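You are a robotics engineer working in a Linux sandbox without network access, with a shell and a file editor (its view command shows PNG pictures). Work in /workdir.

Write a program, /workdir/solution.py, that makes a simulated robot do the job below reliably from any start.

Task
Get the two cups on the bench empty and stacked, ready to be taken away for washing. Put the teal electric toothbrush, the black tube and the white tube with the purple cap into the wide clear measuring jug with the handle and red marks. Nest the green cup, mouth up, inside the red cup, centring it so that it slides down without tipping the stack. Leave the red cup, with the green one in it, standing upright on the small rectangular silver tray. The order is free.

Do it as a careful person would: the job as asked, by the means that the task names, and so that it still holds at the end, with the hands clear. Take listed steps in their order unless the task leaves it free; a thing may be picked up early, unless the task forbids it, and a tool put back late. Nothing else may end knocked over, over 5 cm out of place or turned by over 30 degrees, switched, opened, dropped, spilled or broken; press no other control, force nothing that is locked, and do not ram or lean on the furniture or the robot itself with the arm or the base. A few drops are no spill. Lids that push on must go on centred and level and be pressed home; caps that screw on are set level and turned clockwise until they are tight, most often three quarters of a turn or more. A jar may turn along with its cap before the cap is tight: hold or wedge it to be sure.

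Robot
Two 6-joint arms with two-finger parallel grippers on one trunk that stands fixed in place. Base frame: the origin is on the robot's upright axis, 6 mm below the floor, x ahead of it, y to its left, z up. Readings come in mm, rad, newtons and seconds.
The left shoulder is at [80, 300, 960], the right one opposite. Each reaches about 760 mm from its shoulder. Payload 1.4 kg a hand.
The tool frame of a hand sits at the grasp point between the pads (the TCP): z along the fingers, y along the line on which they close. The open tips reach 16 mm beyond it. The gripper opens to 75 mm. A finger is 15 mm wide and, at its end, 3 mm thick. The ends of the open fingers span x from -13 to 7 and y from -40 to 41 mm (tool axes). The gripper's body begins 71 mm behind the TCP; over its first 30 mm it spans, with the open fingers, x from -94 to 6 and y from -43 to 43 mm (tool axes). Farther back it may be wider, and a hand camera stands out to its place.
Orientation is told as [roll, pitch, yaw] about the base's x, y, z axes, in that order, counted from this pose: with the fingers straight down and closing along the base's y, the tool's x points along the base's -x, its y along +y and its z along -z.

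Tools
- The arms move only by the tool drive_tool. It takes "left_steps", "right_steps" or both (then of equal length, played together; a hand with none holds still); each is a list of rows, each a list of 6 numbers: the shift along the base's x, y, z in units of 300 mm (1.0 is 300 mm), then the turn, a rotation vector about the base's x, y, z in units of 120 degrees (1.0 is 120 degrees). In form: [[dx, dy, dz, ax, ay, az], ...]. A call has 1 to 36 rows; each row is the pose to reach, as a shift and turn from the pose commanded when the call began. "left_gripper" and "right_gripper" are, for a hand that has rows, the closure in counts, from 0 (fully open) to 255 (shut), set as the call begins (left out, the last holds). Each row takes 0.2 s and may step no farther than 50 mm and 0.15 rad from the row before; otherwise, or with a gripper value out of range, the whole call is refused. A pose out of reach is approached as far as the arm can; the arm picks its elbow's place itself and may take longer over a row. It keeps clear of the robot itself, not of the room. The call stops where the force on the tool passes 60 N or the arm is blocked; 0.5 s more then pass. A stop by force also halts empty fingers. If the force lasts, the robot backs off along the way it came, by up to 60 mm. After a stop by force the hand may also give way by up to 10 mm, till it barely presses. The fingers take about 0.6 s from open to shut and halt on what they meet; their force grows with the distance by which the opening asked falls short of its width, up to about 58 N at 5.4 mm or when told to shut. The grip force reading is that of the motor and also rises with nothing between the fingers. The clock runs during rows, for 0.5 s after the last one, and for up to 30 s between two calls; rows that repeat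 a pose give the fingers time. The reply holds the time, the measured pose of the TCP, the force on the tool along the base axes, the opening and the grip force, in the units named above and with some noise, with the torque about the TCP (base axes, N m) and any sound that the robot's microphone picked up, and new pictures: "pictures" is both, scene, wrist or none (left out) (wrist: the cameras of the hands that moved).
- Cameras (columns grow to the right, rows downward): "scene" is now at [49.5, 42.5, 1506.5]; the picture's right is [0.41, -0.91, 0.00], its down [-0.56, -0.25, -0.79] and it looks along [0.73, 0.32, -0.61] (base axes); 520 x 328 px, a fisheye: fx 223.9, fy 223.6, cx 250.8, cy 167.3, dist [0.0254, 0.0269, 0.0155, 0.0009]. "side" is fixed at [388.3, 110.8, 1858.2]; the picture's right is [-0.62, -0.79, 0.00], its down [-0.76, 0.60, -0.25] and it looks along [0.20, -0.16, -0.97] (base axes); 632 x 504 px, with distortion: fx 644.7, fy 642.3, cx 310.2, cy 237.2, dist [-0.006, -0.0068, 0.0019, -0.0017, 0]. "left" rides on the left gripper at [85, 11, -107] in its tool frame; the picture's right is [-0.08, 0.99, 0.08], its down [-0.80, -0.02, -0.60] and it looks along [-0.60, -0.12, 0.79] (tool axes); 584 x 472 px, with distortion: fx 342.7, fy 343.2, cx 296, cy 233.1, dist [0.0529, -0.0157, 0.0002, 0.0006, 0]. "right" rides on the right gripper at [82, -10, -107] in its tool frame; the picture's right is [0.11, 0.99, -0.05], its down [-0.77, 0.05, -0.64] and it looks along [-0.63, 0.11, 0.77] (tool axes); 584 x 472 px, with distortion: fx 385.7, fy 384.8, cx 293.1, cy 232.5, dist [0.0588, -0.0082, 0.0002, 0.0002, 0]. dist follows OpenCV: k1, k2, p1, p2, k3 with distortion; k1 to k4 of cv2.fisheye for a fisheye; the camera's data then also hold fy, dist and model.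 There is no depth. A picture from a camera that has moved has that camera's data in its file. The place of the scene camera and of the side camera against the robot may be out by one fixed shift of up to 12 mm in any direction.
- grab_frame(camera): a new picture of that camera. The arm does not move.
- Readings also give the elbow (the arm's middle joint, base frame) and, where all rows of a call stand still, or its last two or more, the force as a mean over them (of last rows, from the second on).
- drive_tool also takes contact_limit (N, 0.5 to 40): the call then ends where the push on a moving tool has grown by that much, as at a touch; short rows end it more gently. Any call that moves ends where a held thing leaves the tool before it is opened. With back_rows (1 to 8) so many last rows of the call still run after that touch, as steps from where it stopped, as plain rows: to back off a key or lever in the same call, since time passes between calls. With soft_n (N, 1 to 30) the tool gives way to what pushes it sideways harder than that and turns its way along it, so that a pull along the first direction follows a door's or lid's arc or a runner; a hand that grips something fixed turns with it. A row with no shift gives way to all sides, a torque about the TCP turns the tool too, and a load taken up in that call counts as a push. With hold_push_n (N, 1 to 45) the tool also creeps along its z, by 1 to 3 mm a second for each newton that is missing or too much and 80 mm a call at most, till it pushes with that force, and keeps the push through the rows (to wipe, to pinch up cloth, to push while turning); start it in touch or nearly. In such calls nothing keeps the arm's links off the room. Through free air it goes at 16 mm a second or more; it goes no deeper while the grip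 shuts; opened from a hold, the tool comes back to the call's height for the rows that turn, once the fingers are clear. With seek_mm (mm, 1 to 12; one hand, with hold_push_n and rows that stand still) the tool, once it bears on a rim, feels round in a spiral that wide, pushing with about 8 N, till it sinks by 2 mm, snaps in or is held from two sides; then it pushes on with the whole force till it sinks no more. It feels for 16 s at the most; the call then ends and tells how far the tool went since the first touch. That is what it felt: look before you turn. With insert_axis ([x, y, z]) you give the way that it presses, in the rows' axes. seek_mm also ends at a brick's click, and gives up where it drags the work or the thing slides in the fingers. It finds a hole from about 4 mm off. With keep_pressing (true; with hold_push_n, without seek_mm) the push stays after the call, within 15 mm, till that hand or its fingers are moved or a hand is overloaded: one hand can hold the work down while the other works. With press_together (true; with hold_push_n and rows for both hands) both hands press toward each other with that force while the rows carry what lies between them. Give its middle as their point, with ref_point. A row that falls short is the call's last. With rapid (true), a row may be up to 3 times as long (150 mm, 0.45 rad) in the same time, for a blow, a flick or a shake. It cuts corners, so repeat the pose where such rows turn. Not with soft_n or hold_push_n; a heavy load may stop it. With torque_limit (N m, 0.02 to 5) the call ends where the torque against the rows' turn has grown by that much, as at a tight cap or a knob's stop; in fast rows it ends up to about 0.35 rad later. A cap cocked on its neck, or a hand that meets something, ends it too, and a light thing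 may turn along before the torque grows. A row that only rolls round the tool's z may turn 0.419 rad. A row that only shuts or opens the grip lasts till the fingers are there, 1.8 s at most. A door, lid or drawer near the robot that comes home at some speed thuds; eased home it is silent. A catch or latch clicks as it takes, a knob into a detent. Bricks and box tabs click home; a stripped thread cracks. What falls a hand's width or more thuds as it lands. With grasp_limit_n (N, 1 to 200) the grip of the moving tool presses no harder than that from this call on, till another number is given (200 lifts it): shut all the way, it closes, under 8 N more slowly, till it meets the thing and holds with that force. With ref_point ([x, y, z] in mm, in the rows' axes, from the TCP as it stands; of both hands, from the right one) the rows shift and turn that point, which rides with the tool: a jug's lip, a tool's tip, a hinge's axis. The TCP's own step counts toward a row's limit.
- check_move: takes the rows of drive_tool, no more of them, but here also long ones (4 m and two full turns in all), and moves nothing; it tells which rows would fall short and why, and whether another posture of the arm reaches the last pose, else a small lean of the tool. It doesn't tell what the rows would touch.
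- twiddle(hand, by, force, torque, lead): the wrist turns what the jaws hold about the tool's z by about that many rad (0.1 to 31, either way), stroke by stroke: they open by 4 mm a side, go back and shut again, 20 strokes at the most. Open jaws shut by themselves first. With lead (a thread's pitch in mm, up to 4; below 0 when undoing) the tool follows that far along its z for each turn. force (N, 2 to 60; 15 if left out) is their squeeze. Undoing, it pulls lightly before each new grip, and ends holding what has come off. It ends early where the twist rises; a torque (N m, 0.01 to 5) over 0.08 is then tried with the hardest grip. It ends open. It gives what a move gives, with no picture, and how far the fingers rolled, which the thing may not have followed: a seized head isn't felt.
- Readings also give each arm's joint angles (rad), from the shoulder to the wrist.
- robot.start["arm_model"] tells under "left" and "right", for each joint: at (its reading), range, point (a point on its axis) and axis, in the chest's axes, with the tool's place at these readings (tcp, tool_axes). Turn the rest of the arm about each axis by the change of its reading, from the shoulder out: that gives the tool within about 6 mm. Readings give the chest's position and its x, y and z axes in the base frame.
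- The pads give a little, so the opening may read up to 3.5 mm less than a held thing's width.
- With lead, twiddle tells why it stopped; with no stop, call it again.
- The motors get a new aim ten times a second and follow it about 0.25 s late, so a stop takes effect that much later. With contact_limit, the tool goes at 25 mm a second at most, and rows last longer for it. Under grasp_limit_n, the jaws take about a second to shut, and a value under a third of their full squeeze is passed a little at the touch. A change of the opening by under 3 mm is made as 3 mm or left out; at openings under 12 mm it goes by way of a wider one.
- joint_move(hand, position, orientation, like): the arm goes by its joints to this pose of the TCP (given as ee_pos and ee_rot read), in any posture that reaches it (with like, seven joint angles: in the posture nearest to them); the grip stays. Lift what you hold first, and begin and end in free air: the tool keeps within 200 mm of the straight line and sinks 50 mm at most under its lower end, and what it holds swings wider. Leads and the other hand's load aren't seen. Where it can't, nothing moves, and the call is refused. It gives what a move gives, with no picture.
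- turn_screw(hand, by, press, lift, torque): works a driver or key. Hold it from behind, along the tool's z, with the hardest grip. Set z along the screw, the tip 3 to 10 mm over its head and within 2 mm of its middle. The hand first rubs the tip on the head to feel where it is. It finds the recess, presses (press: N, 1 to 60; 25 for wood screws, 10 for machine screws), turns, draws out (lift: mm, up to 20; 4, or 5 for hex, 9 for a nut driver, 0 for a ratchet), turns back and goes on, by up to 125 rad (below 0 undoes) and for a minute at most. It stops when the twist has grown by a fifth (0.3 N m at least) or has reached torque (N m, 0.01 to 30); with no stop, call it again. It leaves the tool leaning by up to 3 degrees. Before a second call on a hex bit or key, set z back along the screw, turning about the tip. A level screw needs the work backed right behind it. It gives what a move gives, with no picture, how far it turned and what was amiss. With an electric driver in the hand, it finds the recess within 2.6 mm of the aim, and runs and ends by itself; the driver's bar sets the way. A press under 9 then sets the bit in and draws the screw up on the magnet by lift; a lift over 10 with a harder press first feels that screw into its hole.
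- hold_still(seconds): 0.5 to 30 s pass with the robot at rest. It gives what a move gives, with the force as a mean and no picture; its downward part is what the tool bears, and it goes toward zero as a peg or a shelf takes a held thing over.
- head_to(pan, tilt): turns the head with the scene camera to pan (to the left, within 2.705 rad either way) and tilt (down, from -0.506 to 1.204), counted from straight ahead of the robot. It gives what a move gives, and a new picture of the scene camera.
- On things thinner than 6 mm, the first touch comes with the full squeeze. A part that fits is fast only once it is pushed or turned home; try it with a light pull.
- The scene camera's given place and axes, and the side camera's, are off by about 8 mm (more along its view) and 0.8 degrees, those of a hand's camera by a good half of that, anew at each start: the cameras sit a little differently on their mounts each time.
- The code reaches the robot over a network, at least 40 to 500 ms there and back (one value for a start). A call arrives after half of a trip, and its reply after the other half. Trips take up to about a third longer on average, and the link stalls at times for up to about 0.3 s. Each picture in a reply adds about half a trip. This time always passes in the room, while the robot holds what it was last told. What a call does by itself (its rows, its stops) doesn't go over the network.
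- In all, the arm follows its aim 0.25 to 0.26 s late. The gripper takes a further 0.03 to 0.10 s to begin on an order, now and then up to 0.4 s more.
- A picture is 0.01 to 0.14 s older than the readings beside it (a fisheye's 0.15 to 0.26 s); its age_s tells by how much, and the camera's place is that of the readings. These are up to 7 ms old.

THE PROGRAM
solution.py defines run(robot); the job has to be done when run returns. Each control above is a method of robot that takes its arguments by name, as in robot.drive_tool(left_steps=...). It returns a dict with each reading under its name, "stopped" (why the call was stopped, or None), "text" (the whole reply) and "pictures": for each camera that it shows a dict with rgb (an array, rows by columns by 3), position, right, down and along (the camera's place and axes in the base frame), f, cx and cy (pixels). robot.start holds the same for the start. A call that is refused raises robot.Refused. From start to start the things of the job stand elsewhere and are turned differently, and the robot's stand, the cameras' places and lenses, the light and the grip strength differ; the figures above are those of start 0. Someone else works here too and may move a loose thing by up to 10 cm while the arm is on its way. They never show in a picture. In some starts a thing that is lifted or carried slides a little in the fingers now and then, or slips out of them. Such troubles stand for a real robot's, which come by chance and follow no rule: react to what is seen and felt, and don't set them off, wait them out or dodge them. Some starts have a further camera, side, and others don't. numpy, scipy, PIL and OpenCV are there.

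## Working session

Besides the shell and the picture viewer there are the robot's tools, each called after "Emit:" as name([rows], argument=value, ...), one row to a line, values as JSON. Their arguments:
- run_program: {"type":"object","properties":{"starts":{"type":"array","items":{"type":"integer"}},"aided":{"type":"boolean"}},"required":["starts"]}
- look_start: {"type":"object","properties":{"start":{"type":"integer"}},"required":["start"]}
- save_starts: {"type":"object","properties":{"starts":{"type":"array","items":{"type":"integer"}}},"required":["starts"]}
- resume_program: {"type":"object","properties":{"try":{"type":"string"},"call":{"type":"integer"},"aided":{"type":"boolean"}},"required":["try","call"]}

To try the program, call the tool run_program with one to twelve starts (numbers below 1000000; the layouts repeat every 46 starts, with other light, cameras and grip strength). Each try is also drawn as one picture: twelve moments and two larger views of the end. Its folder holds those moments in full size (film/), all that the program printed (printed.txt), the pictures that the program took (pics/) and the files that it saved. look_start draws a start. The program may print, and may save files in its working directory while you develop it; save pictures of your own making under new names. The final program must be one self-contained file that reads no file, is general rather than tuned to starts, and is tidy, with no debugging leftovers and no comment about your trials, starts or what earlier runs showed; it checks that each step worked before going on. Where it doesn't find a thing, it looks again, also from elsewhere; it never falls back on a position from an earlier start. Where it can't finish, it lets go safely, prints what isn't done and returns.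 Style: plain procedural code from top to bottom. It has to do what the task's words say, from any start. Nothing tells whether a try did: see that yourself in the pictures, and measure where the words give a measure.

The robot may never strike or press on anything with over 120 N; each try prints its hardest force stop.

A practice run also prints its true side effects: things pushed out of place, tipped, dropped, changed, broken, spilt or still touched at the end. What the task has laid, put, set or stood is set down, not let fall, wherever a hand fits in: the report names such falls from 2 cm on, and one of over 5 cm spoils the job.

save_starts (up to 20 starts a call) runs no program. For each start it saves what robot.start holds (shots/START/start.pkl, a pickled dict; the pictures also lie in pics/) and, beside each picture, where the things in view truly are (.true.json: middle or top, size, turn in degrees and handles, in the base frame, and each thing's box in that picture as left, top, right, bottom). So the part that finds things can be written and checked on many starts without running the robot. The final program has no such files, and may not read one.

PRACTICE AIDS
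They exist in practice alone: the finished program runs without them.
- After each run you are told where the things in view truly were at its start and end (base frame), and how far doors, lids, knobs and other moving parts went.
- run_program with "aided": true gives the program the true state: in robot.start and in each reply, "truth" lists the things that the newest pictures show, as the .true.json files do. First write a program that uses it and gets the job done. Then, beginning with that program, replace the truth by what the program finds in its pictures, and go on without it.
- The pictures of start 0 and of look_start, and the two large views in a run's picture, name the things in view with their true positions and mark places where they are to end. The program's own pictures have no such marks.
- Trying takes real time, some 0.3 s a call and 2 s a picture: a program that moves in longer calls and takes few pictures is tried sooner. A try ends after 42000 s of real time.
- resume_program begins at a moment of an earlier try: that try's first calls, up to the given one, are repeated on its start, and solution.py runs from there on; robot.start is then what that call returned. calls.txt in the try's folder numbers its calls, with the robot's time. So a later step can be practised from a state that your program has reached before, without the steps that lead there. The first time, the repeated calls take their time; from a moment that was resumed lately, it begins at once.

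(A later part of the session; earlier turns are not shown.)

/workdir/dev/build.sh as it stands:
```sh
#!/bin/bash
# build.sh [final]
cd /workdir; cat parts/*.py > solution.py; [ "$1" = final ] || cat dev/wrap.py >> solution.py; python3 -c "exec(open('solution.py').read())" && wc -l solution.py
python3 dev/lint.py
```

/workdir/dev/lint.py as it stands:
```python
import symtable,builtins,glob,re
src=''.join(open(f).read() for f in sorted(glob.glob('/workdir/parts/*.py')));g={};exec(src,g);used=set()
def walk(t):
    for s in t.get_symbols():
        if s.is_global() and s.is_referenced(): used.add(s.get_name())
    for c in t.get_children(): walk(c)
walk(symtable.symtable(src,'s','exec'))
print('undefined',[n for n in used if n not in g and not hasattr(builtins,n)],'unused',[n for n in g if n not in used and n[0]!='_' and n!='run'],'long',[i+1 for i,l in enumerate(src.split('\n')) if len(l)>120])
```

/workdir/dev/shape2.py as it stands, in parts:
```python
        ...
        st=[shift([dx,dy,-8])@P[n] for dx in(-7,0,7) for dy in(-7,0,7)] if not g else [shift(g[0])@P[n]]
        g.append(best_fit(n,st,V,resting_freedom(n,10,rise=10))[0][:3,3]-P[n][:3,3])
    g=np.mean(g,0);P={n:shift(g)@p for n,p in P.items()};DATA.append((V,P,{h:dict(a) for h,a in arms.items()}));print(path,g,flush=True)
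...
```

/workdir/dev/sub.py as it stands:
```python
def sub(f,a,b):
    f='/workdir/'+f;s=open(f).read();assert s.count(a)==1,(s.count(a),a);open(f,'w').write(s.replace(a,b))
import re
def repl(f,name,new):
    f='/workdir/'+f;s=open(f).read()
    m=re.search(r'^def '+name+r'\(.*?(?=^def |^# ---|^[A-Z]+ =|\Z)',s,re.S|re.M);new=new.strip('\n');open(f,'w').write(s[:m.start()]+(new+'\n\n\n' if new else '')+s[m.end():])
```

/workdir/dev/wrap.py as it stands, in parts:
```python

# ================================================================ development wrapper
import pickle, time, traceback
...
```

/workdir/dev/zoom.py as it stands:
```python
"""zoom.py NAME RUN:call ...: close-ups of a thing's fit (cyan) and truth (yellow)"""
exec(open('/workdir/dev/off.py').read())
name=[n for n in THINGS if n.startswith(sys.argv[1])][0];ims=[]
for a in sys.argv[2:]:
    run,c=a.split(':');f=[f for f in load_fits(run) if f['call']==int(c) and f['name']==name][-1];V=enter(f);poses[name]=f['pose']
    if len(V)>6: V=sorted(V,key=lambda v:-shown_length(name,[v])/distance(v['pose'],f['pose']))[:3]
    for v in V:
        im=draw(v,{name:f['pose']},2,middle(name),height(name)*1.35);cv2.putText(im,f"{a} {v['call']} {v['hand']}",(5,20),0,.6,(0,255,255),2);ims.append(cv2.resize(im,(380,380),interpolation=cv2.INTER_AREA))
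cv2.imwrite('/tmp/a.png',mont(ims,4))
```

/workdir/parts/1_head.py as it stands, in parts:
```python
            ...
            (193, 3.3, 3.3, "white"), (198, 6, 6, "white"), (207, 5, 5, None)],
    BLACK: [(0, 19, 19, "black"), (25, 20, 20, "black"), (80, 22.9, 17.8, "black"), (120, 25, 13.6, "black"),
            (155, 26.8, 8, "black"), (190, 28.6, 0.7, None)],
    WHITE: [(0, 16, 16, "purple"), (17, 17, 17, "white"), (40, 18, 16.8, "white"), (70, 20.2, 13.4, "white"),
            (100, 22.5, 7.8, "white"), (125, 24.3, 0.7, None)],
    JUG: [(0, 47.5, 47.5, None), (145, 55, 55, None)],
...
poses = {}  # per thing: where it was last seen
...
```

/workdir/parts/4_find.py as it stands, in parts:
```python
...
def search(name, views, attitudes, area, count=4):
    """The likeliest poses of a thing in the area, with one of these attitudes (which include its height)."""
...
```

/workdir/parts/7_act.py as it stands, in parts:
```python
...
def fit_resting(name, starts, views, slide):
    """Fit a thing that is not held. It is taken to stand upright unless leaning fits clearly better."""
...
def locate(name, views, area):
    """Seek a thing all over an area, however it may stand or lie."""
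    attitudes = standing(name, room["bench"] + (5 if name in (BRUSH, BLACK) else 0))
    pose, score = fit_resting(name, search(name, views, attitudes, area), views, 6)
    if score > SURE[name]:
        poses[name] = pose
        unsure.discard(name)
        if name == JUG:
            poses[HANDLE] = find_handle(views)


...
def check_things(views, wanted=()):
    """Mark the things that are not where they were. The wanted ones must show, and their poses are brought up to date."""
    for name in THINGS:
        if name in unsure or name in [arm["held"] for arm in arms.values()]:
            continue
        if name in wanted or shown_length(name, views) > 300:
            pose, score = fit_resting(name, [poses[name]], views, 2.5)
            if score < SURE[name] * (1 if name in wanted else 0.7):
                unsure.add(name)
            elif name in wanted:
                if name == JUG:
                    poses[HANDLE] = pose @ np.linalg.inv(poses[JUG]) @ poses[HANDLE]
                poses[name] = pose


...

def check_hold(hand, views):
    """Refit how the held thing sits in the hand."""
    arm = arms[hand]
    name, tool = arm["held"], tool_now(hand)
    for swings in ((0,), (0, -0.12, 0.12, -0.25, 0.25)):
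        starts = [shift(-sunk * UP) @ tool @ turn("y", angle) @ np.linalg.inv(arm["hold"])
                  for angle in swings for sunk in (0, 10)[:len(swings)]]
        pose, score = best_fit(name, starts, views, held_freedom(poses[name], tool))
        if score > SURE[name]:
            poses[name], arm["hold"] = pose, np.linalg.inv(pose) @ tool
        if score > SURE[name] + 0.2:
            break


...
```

```bash
cd /workdir && python3 - <<'E'
import sys;sys.path.insert(0,'dev')
from sub import *
sub('parts/1_head.py','''(80, 22.9, 17.8, "black"), (120, 25, 13.6, "black"),
            (155, 26.8, 8, "black"), (190, 28.6, 0.7, None)],''','''(80, 21.8, 16, "black"), (190, 28.6, 0.9, None)],''')
sub('parts/1_head.py','(125, 24.3, 0.7, None)','(126, 24.3, 1.5, None)')
sub('parts/7_act.py','(1 if name in wanted else 0.7)','(1 if name in wanted else 0.85)')
sub('parts/7_act.py','''    pose, score = fit_resting(name, search(name, views, attitudes, area), views, 6)
''','''    starts = search(name, views, attitudes, area) + ([poses[name]] if name in poses else [])
    pose, score = fit_resting(name, starts, views, 6)
''')
sub('parts/7_act.py','The wanted ones must show, and their poses are brought up to date.','The wanted ones must show, and their poses are refitted.')
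sub('dev/lint.py',"if n not in g and","if n not in g and n!='name' and")
E
dev/build.sh
```

```text
1377 solution.py
undefined [] unused ['build_edges'] long [840]
```

Emit:
run_program(starts=[0,1], aided=true)

```text
start 0: the program ran to its end; ended at 858 s after 332 calls; force stops 0; side effects: none; picture: runs/014_start0/film.png
truly, at the start (base frame, mm): electric toothbrush middle [530.0, 22.0, 935.0], turned 86.0 degrees; measuring jug middle [641.0, -144.0, 899.0], turned -85.0 degrees; face wash tube middle [645.0, 42.0, 926.0], turned 109.0 degrees; hair gel tube middle [536.0, -134.0, 889.0], turned -33.0 degrees; rinse mug middle [530.0, 22.0, 869.0], turned 86.0 degrees; red cup middle [645.0, 42.0, 874.0], turned 109.0 degrees; jewellery tray middle [666.0, 211.0, 834.0], turned -29.0 degrees; gold bangle middle [567.0, 517.0, 831.0], turned 95.0 degrees; polish drawer middle [582.0, 515.0, 705.0], slid to 0.0 (shut 0.0, open 240.0); silver locket middle [560.0, 596.0, 832.0], turned 95.0 degrees; toothbrush head middle [538.0, 21.0, 1031.0], turned to 0.0 degrees (shut 0.0, open 360.0); roller drawer middle [663.0, -486.0, 705.0], slid to 0.0 (shut 0.0, open 240.0); water beaker middle [776.0, 353.0, 891.0], turned 95.0 degrees; wide middle drawer middle [622.0, 14.0, 723.0], slid to 0.0 (shut 0.0, open 240.0); lip pencil middle [531.0, 400.0, 522.0], turned -85.0 degrees; eye pencil middle [529.0, 421.0, 522.0], turned -86.0 degrees
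truly, at the end (base frame, mm): electric toothbrush middle [638.0, -150.0, 934.0], turned 50.0 degrees; measuring jug middle [640.0, -144.0, 899.0], turned -85.0 degrees; face wash tube middle [620.0, -117.0, 925.0], turned 78.0 degrees; hair gel tube middle [662.0, -118.0, 893.0], turned -62.0 degrees; rinse mug middle [665.0, 216.0, 878.0], turned 84.0 degrees; red cup middle [665.0, 216.0, 878.0], turned 123.0 degrees; jewellery tray middle [671.0, 214.0, 834.0], turned -29.0 degrees; toothbrush head middle [644.0, -155.0, 1030.0], turned to 0.0 degrees (shut 0.0, open 360.0); toothbrush button middle [652.0, -161.0, 925.0], slid to -0.0 (shut 0.0, open 3.0); gold bangle middle [567.0, 517.0, 831.0], turned 95.0 degrees; silver locket middle [560.0, 596.0, 832.0], turned 95.0 degrees
truly, parts that move: polish drawer slides from 0 (shut) to 240 (open) mm: 0 at the start, 0 to 0 on the way, 0 at the end; toothbrush head turns from 0 (shut) to 360 (open) degrees: 0 at the start, 0 to 0 on the way, 0 at the end; roller drawer slides from 0 (shut) to 240 (open) mm: 0 at the start, 0 to 0 on the way, 0 at the end; wide middle drawer slides from 0 (shut) to 240 (open) mm: 0 at the start, 0 to 0 on the way, 0 at the end; toothbrush button slides from 0 (shut) to 3 (open) mm: -0 at the start, -0 to -0 on the way, -0 at the end; hair dryer switch turns from 0 (shut) to 50 (open) degrees: -0 at the start, -0 to -0 on the way, -0 at the end; cleaner start button slides from 0 (shut) to 3 (open) mm: -0 at the start, -0 to -0 on the way, -0 at the end
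TROUBLE not where expected: green cup

start 1: the program ran to its end; ended at 590 s after 210 calls; force stops 0; side effects: face wash is still touched; picture: runs/014_start1/film.png
truly, at the start (base frame, mm): electric toothbrush middle [533.0, 84.0, 920.0], turned 77.0 degrees; measuring jug middle [537.0, -179.0, 884.0], turned -174.0 degrees; face wash tube middle [661.0, 96.0, 912.0], turned 68.0 degrees; hair gel tube middle [567.0, 5.0, 874.0], turned -127.0 degrees; rinse mug middle [533.0, 84.0, 854.0], turned 77.0 degrees; red cup middle [661.0, 96.0, 859.0], turned 68.0 degrees; jewellery tray middle [545.0, 248.0, 820.0], turned -46.0 degrees; toothbrush button middle [550.0, 80.0, 912.0], slid to -0.0 (shut 0.0, open 3.0); gold bangle middle [626.0, 417.0, 817.0], turned 88.0 degrees; toothbrush head middle [540.0, 82.0, 1017.0], turned to 0.0 degrees (shut 0.0, open 360.0); silver locket middle [629.0, 496.0, 818.0], turned 88.0 degrees; polish drawer middle [641.0, 413.0, 690.0], slid to 0.0 (shut 0.0, open 240.0); wide middle drawer middle [618.0, -89.0, 708.0], slid to 0.0 (shut 0.0, open 240.0); lipstick cap middle [764.0, -215.0, 863.0], turned -92.0 degrees; lipstick middle [764.0, -215.0, 845.0], turned -92.0 degrees; red nail tips middle [785.0, -291.0, 825.0], turned -92.0 degrees
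truly, at the end (base frame, mm): electric toothbrush middle [526.0, -168.0, 919.0], turned 10.0 degrees; measuring jug middle [537.0, -179.0, 884.0], turned -174.0 degrees; face wash tube middle [300.0, 327.0, 1066.0], turned 64.0 degrees; hair gel tube middle [559.0, -189.0, 878.0], turned -164.0 degrees; rinse mug middle [533.0, 84.0, 854.0], turned 77.0 degrees; red cup middle [661.0, 96.0, 859.0], turned 68.0 degrees; jewellery tray middle [545.0, 248.0, 820.0], turned -46.0 degrees; toothbrush head middle [527.0, -176.0, 1016.0], turned to 0.0 degrees (shut 0.0, open 360.0); toothbrush button middle [529.0, -186.0, 911.0], slid to -0.0 (shut 0.0, open 3.0); gold bangle middle [626.0, 417.0, 817.0], turned 88.0 degrees; silver locket middle [629.0, 496.0, 818.0], turned 88.0 degrees
truly, parts that move: toothbrush button slides from 0 (shut) to 3 (open) mm: -0 at the start, -0 to -0 on the way, -0 at the end; toothbrush head turns from 0 (shut) to 360 (open) degrees: 0 at the start, 0 to 0 on the way, 0 at the end; polish drawer slides from 0 (shut) to 240 (open) mm: 0 at the start, 0 to 0 on the way, 0 at the end; wide middle drawer slides from 0 (shut) to 240 (open) mm: 0 at the start, 0 to 0 on the way, 0 at the end; roller drawer slides from 0 (shut) to 240 (open) mm: 0 at the start, 0 to 0 on the way, 0 at the end; hair dryer switch turns from 0 (shut) to 50 (open) degrees: -0 at the start, -0 to -0 on the way, -0 at the end
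TROUBLE the black tube doesn't go in
TROUBLE the black tube doesn't go in
TROUBLE the black tube can't be set down
TROUBLE the black tube can't be set down
TROUBLE the black tube can't be set down
TROUBLE the black tube can't be set down
TROUBLE the black tube can't be set down
TROUBLE the black tube can't be set down
```

```bash
cd /workdir && cat > dev/tr.py <<'E'
"""tr.py RUN lo hi [all]: compact trace"""
import sys,re
lo,hi=int(sys.argv[2]),int(sys.argv[3]);c=0;cur=''
for l in open(f'/workdir/runs/{sys.argv[1]}/trace.txt'):
    m=re.match(r'(\d+) \[',l)
    if m: c=int(m[1])
    if '========' in l: cur=l.split('======== ')[1][:5]
    if not lo<=c<=hi: continue
    if 'fit_resting' in l and len(sys.argv)<5 and cur not in l and float(re.search(r'score (\S+)',l)[1])>.3: continue
    l=re.sub(r' +',' ',l).replace('[ ','[').replace(' ]',']').replace('fit_resting','R').replace('best_fit','H').replace('check_hold','  ').replace(' views ',' v').replace('score ','s').replace('moved ','m')
    print(re.sub(r'(\d\d)\.\d?(?=[] ])',r'\1',re.sub(r' \[\d+\]','',l,count=1)).rstrip()[:200])
E
python3 dev/tr.py 014_start1 140 210; echo; python3 dev/tr.py 014_start0 220 340
```

```text
140 H tooth [538 -172 1018] tilt 0.7 err [6.7 -8. -3.9] ttilt 1 s0.43 m4.1 v2
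140 H tooth [538 -172 1017] tilt 0.6 err [6.5 -7.9 -5.5] ttilt 1 s0.44 m1.6 v2
140    gap 7.0 hold [-7.3 -0.2 159] h33 p80
144 H tooth [534 -170 912] tilt 0.3 err [4. -7.6 -9.8] ttilt 0 s0.20 m4.0 v2
144 H tooth [534 -171 911] tilt 0.4 err [4.2 -7.8 -11] ttilt 0 s0.21 m5.7 v2
144    gap 7.0 hold [-7.3 -0.2 159] h33 p80
146 set_fingers right 16 -> 15 F 0.0
150 R tooth [537 -167 908] tilt 0.0 err [3.1 -6.8 -0.8] ttilt 0 s0.41 m4.0 v2
150 plan_move ======== black tube left cost 8.3 width 55 [671 101 980] h-31 p100 stop None
158 R black [669 100 902] tilt 0.0 err [-0.5 -2.3 0.1] ttilt 0 dyaw 4 s0.45 m2.8 v3
161 R black [667 101 900] tilt 0.0 err [-1.9 -1.7 -2.1] ttilt 0 dyaw 8 s0.40 m2.8 v2
164 set_fingers left 0 -> 57 F 16.6
167 H black [669 100 1019] tilt 0.5 err [1. -2.5 6.2] ttilt 0 dyaw 5 s0.39 m8.1 v2
167 H black [670 100 1019] tilt 0.8 err [1.7 -2.4 6.1] ttilt 0 dyaw 1 s0.42 m0.5 v2
167    gap 57 hold [1.5 3.2 166] h-91 p101
172 travel left miss [-1.7 0.7 6.] [-0.5 -0.8 -0.2] lead [0. -0.5 -0.3 -1.1 0. 0.] F [-5.6, 3.7, -1.5]
176 H black [564 -137 1068] tilt 0.7 err [4.1 -5. 7.1] ttilt 2 dyaw 0 s0.39 m2.3 v3
176 H black [566 -136 1067] tilt 0.6 err [5.9 -3.9 6.] ttilt 2 dyaw -0 s0.40 m2.2 v3
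176    gap 57 hold [-2.9 2.2 167] h-91 p101
181 H black [561 -146 1058] tilt 1.6 err [6.6 -2.6 5.2] ttilt 1 dyaw -0 s0.36 m2.1 v2
181 H black [561 -146 1059] tilt 2.1 err [6.4 -2.7 5.4] ttilt 1 dyaw -0 s0.36 m0.7 v2
181    gap 57 hold [1.1 3.5 166] h-90 p101
187 H black [554 -147 1007] tilt 3.7 err [-0.2 -2.9 -1.7] ttilt 2 dyaw 2 s0.36 m13 v2
187 H black [553 -147 1007] tilt 4.5 err [-1.4 -3.2 -1.8] ttilt 2 dyaw 3 s0.36 m2.7 v2
187    gap 57 hold [3.2 -1.5 174] h-93 p99
TROUBLE the black tube doesn't go in
196 H black [566 -143 1070] tilt 2.3 err [3.6 -2.7 -0.9] ttilt 3 dyaw 6 s0.37 m8.6 v3
196 H black [568 -144 1076] tilt 2.7 err [5.6 -3.5 4.5] ttilt 3 dyaw 6 s0.40 m6.0 v3
196    gap 57 hold [0.9 1.7 167] h-95 p100
201 H black [559 -143 1056] tilt 3.4 err [4.6 4. 0.1] ttilt 0 dyaw -1 s0.44 m13 v2
201 H black [559 -141 1055] tilt 3.6 err [4.3 5.4 -1.3] ttilt 0 dyaw -1 s0.47 m2.2 v2
201    gap 57 hold [2.8 -2.2 173] h-89 p103
205 H black [560 -156 1027] tilt 1.8 err [-0.1 -2.6 8.] ttilt 4 dyaw 1 s0.43 m15 v2
205 H black [560 -159 1030] tilt 2.3 err [-0.7 -5.1 10] ttilt 4 dyaw 2 s0.47 m4.2 v2
205    gap 57 hold [6.7 6.2 161] h-91 p102
TROUBLE the black tube doesn't go in
TROUBLE the black tube can't be set down
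TROUBLE the black tube can't be set down
TROUBLE the black tube can't be set down
TROUBLE the black tube can't be set down
TROUBLE the black tube can't be set down
TROUBLE the black tube can't be set down

220 H red c [666 205 896] tilt 3.8 err [0. 1.4 1.4] ttilt 4 s0.54 m6.8 v3
220    gap 6.4 hold [8.5 34 91] h-17 p48
226 H red c [662 209 890] tilt 1.0 err [-0.6 0.9 2.5] ttilt 1 s0.52 m1.8 v2
226    gap 6.3 hold [8.3 34 91] h-19 p48
233 H red c [661 206 888] tilt 0.4 err [-1.5 -0.4 2.3] ttilt 1 s0.49 m0.7 v2
233    gap 6.3 hold [8.4 34 90] h-19 p49
239 H red c [661 206 876] tilt 1.1 err [-1.4 0.5 1.4] ttilt 2 s0.43 m2.5 v2
239 H red c [662 207 877] tilt 0.7 err [-1.3 0.8 1.7] ttilt 2 s0.45 m0.9 v2
239    gap 6.3 hold [8.5 33 91] h-17 p49
241 set_fingers left 15 -> 15 F 0.0
245 R red c [667 210 871] tilt 0.0 err [-1.2 0.5 0.9] ttilt 0 s0.50 m2.4 v2
245 plan_move ======== green cup left cost 19 width 5 [533 53 904] h-18 p55 stop None
246 set_fingers left 27 -> 26 F 0.0
254 R green [530 20 863] tilt 0.0 err [1.5 0.6 2.] ttilt 0 s0.43 m1.7 v3
257 R green [531 22 863] tilt 0.0 err [2.1 1.7 2.6] ttilt 0 s0.42 m1.3 v2
260 set_fingers left 0 -> 5.6 F 34.9
261 glide left miss [-2.3 1.8 -6.7] [1. 1.2 -0.4] lead [0. -0.5 -0.3 -1.1 0. 0.] F [0.2, -0.4, -3.7]
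263 settle left miss [-1.5 1.7 -1.8] [0.4 0.4 0.2] lead [0. -0.7 -0.3 -1.6 0. -0.2] F [3.6, -2.6, -2.7]
265 H green [526 23 894] tilt 0.8 err [2. 0.8 5.5] ttilt 2 s0.45 m4.3 v2
265    gap 5.6 hold [4.2 31 84] h-14 p55
273 H green [663 210 976] tilt 1.3 err [3. 1.4 1.3] ttilt 1 s0.53 m0.9 v3
273    gap 5.6 hold [3.9 32 85] h-15 p56
274 travel left miss [-3.1 0.9 -5.4] [0.4 1.1 -0.3] lead [0. -0.7 -0.3 -1.6 0. -0.2] F [-2.2, 1.3, -1.7]
281 settle left miss [-0.6 -0.1 -2.8] [0.1 0.3 0.] lead [-0.1 -0.9 -0.4 -1.9 0. -0.4] F [0.0, 1.5, -3.3]
283 H green [669 213 968] tilt 2.5 err [3.2 1.7 3.6] ttilt 2 s0.43 m3.8 v2
283    gap 5.5 hold [4.2 31 82] h-13 p53
289 H green [674 212 956] tilt 4.0 err [7.2 2.1 11] ttilt 3 s0.39 m10 v2
289    gap 5.5 hold [3.6 33 77] h-14 p49
290 glide left miss [2.2 -1.6 5.6] [-0.1 -0.8 -0.2] lead [-0.1 -0.8 -0.5 -1.9 -0.1 -0.4] F [-2.3, -0.1, -0.6]
296 settle left miss [3.2 -0.4 4.4] [-0.2 -1.2 -0.] lead [0. -0.3 -0. -0.9 0.1 -0.3] F [-1.3, 0.1, 0.9]
298 H green [675 210 896] tilt 1.6 err [8. 0.7 6.6] ttilt 5 s0.22 m4.1 v2
298 H green [669 209 892] tilt 7.7 err [1.8 0.1 1.8] ttilt 5 s0.27 m13 v2
298    gap 5.5 hold [2.5 33 84] h-16 p58
301 set_fingers left 14 -> 14 F 0.0
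305 R green [669 212 869] tilt 0.0 err [6. -3. -0.9] ttilt 0 s0.10 m0.3 v2
TROUBLE not where expected: green cup
318 R green [662 223 860] tilt 0.0 err [-0.9 8.6 -9.6] ttilt 0 s0.15 m2.1 v6
328 R green [666 217 869] tilt 0.0 err [3.3 2.6 -1.] ttilt 0 s0.15 m391 v10
```

```bash
cd /workdir && python3 dev/zoom.py black 014_start1:176 014_start1:187 014_start1:205 >/dev/null; cp /tmp/a.png /tmp/b.png; python3 dev/zoom.py tooth 014_start1:140; cp /tmp/a.png /tmp/c.png;  python3 dev/zoom.py green 014_start0:289 014_start0:298; python3 -c "
import cv2,numpy as np
a,b,c=[cv2.imread(f'/tmp/{x}.png') for x in 'abc']
c=np.pad(c,((0,0),(0,1520-c.shape[1]),(0,0)))
cv2.imwrite('/tmp/a.png',np.r_[b,c,a])"; python3 dev/tr.py 014_start1 50 139 | grep -v gap
```

```text
/workdir/runs/014_start0 333 333 165
50 calibrate 3357
50 H red c [668 103 849] tilt 0.0 err [7.5 7.5 -10] ttilt 0 s0.44 m21 v18
50 R red c [668 103 849] tilt 0.0 err [7.6 7.5 -10] ttilt 0 s0.44 m1.5 v18
50 R green [542 90 845] tilt 0.0 err [9.9 6.2 -8.9] ttilt 0 s0.36 m1.2 v18
50 R black [671 101 900] tilt 0.0 err [10 5.6 -11] ttilt 0 dyaw -1 s0.57 m4.1 v18
50 R tooth [543 89 911] tilt 0.0 err [10 5.3 -8.7] ttilt 0 s0.64 m2.2 v18
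50 R white [575 11 867] tilt 0.0 err [8.4 6.4 -6.8] ttilt 0 dyaw 2 s0.66 m3.1 v18
50 R jug [562 -168 875] tilt 0.0 err [11 9. -8.5] ttilt 0 s0.47 m7.5 v18
50 R tray [552 258 809] tilt 0.0 err [7.5 10 -10] ttilt 0 s0.62 m5.2 v18
50 survey bench 801 gauge [8.8 6.9 -9.4]
50 plan_move ======== white tube right cost 11 width 14 [575 11 921] h47 p45 stop None
51 set_fingers right 36 -> 35 F 0.1
59 R white [577 12 864] tilt 0.0 err [2. 0.6 -0.1] ttilt 0 dyaw -2 s0.65 m3.8 v3
62 R white [579 14 864] tilt 0.0 err [4.1 2.2 -0.2] ttilt 0 dyaw -1 s0.56 m2.6 v2
67 set_fingers right 0 -> 11 F 12.6
69 settle right miss [1.8 1. 2.6] [0.3 -0.6 0.] lead [0. -0.4 -0.3 -0.9 -0. 0.] F [0.3, -0.3, 0.7]
71 H white [585 12 895] tilt 0.8 err [6.5 2.5 -5.8] ttilt 0 dyaw 3 s0.58 m6.1 v2
81 H white [555 -192 1032] tilt 17 err [10 -3.7 -4.] ttilt 18 dyaw 1 s0.51 m5.0 v3
83 glide right miss [-0.9 0.9 8.6] [0.4 -1. 0.1] lead [0. -0.4 -0.3 -0.9 -0. 0.] F [2.5, 0.0, 1.6]
87 H white [558 -188 1018] tilt 18 err [12 -4.3 -5.2] ttilt 18 dyaw 3 s0.44 m2.7 v2
87 H white [558 -188 1018] tilt 18 err [11 -4.3 -5.1] ttilt 18 dyaw 3 s0.44 m0.3 v2
92 H white [562 -187 978] tilt 11 err [11 -5.4 -4.4] ttilt 12 dyaw 3 s0.47 m0.9 v2
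98 H white [576 -183 882] tilt 0.5 err [9.3 -2.9 -6.5] ttilt 0 dyaw 4 s0.50 m2.8 v2
100 set_fingers right 20 -> 20 F 0.1
104 R white [571 -184 866] tilt 0.0 err [3.3 -2.4 -1.6] ttilt 0 dyaw 1 s0.56 m6.8 v2
104 plan_move ======== toothbrush right cost 3.0 width 8 [543 89 970] h40 p80 stop None
105 set_fingers right 30 -> 30 F 0.1
114 R tooth [539 84 904] tilt 0.0 err [-2.1 -5.9 -5.6] ttilt 0 s0.58 m8.6 v3
114 R white [568 -183 865] tilt 0.0 err [0.8 -1.2 -3.6] ttilt 0 dyaw -1 s0.29 m3.4 v3
117 R tooth [542 85 903] tilt 0.0 err [0.8 -5.1 -7.4] ttilt 0 s0.46 m3.5 v2
120 set_fingers right 0 -> 7.0 F 48.7
121 settle right miss [0.1 -1.3 -4.3] [-0.3 0.3 0.1] lead [0. -0.5 -0.3 -1.1 0. 0.] F [0.1, -0.1, -3.7]
123 H tooth [543 82 1005] tilt 0.9 err [0.5 -4.4 -7.7] ttilt 1 s0.41 m1.7 v2
123 H tooth [543 82 1005] tilt 1.2 err [0.8 -4.9 -8.3] ttilt 1 s0.41 m0.7 v2
131 H tooth [538 -173 1077] tilt 1.0 err [3.8 -6.9 -5.9] ttilt 1 s0.49 m6.7 v3
137 H tooth [535 -172 1061] tilt 0.1 err [4.3 -9.3 -4.5] ttilt 1 s0.47 m1.2 v2
```

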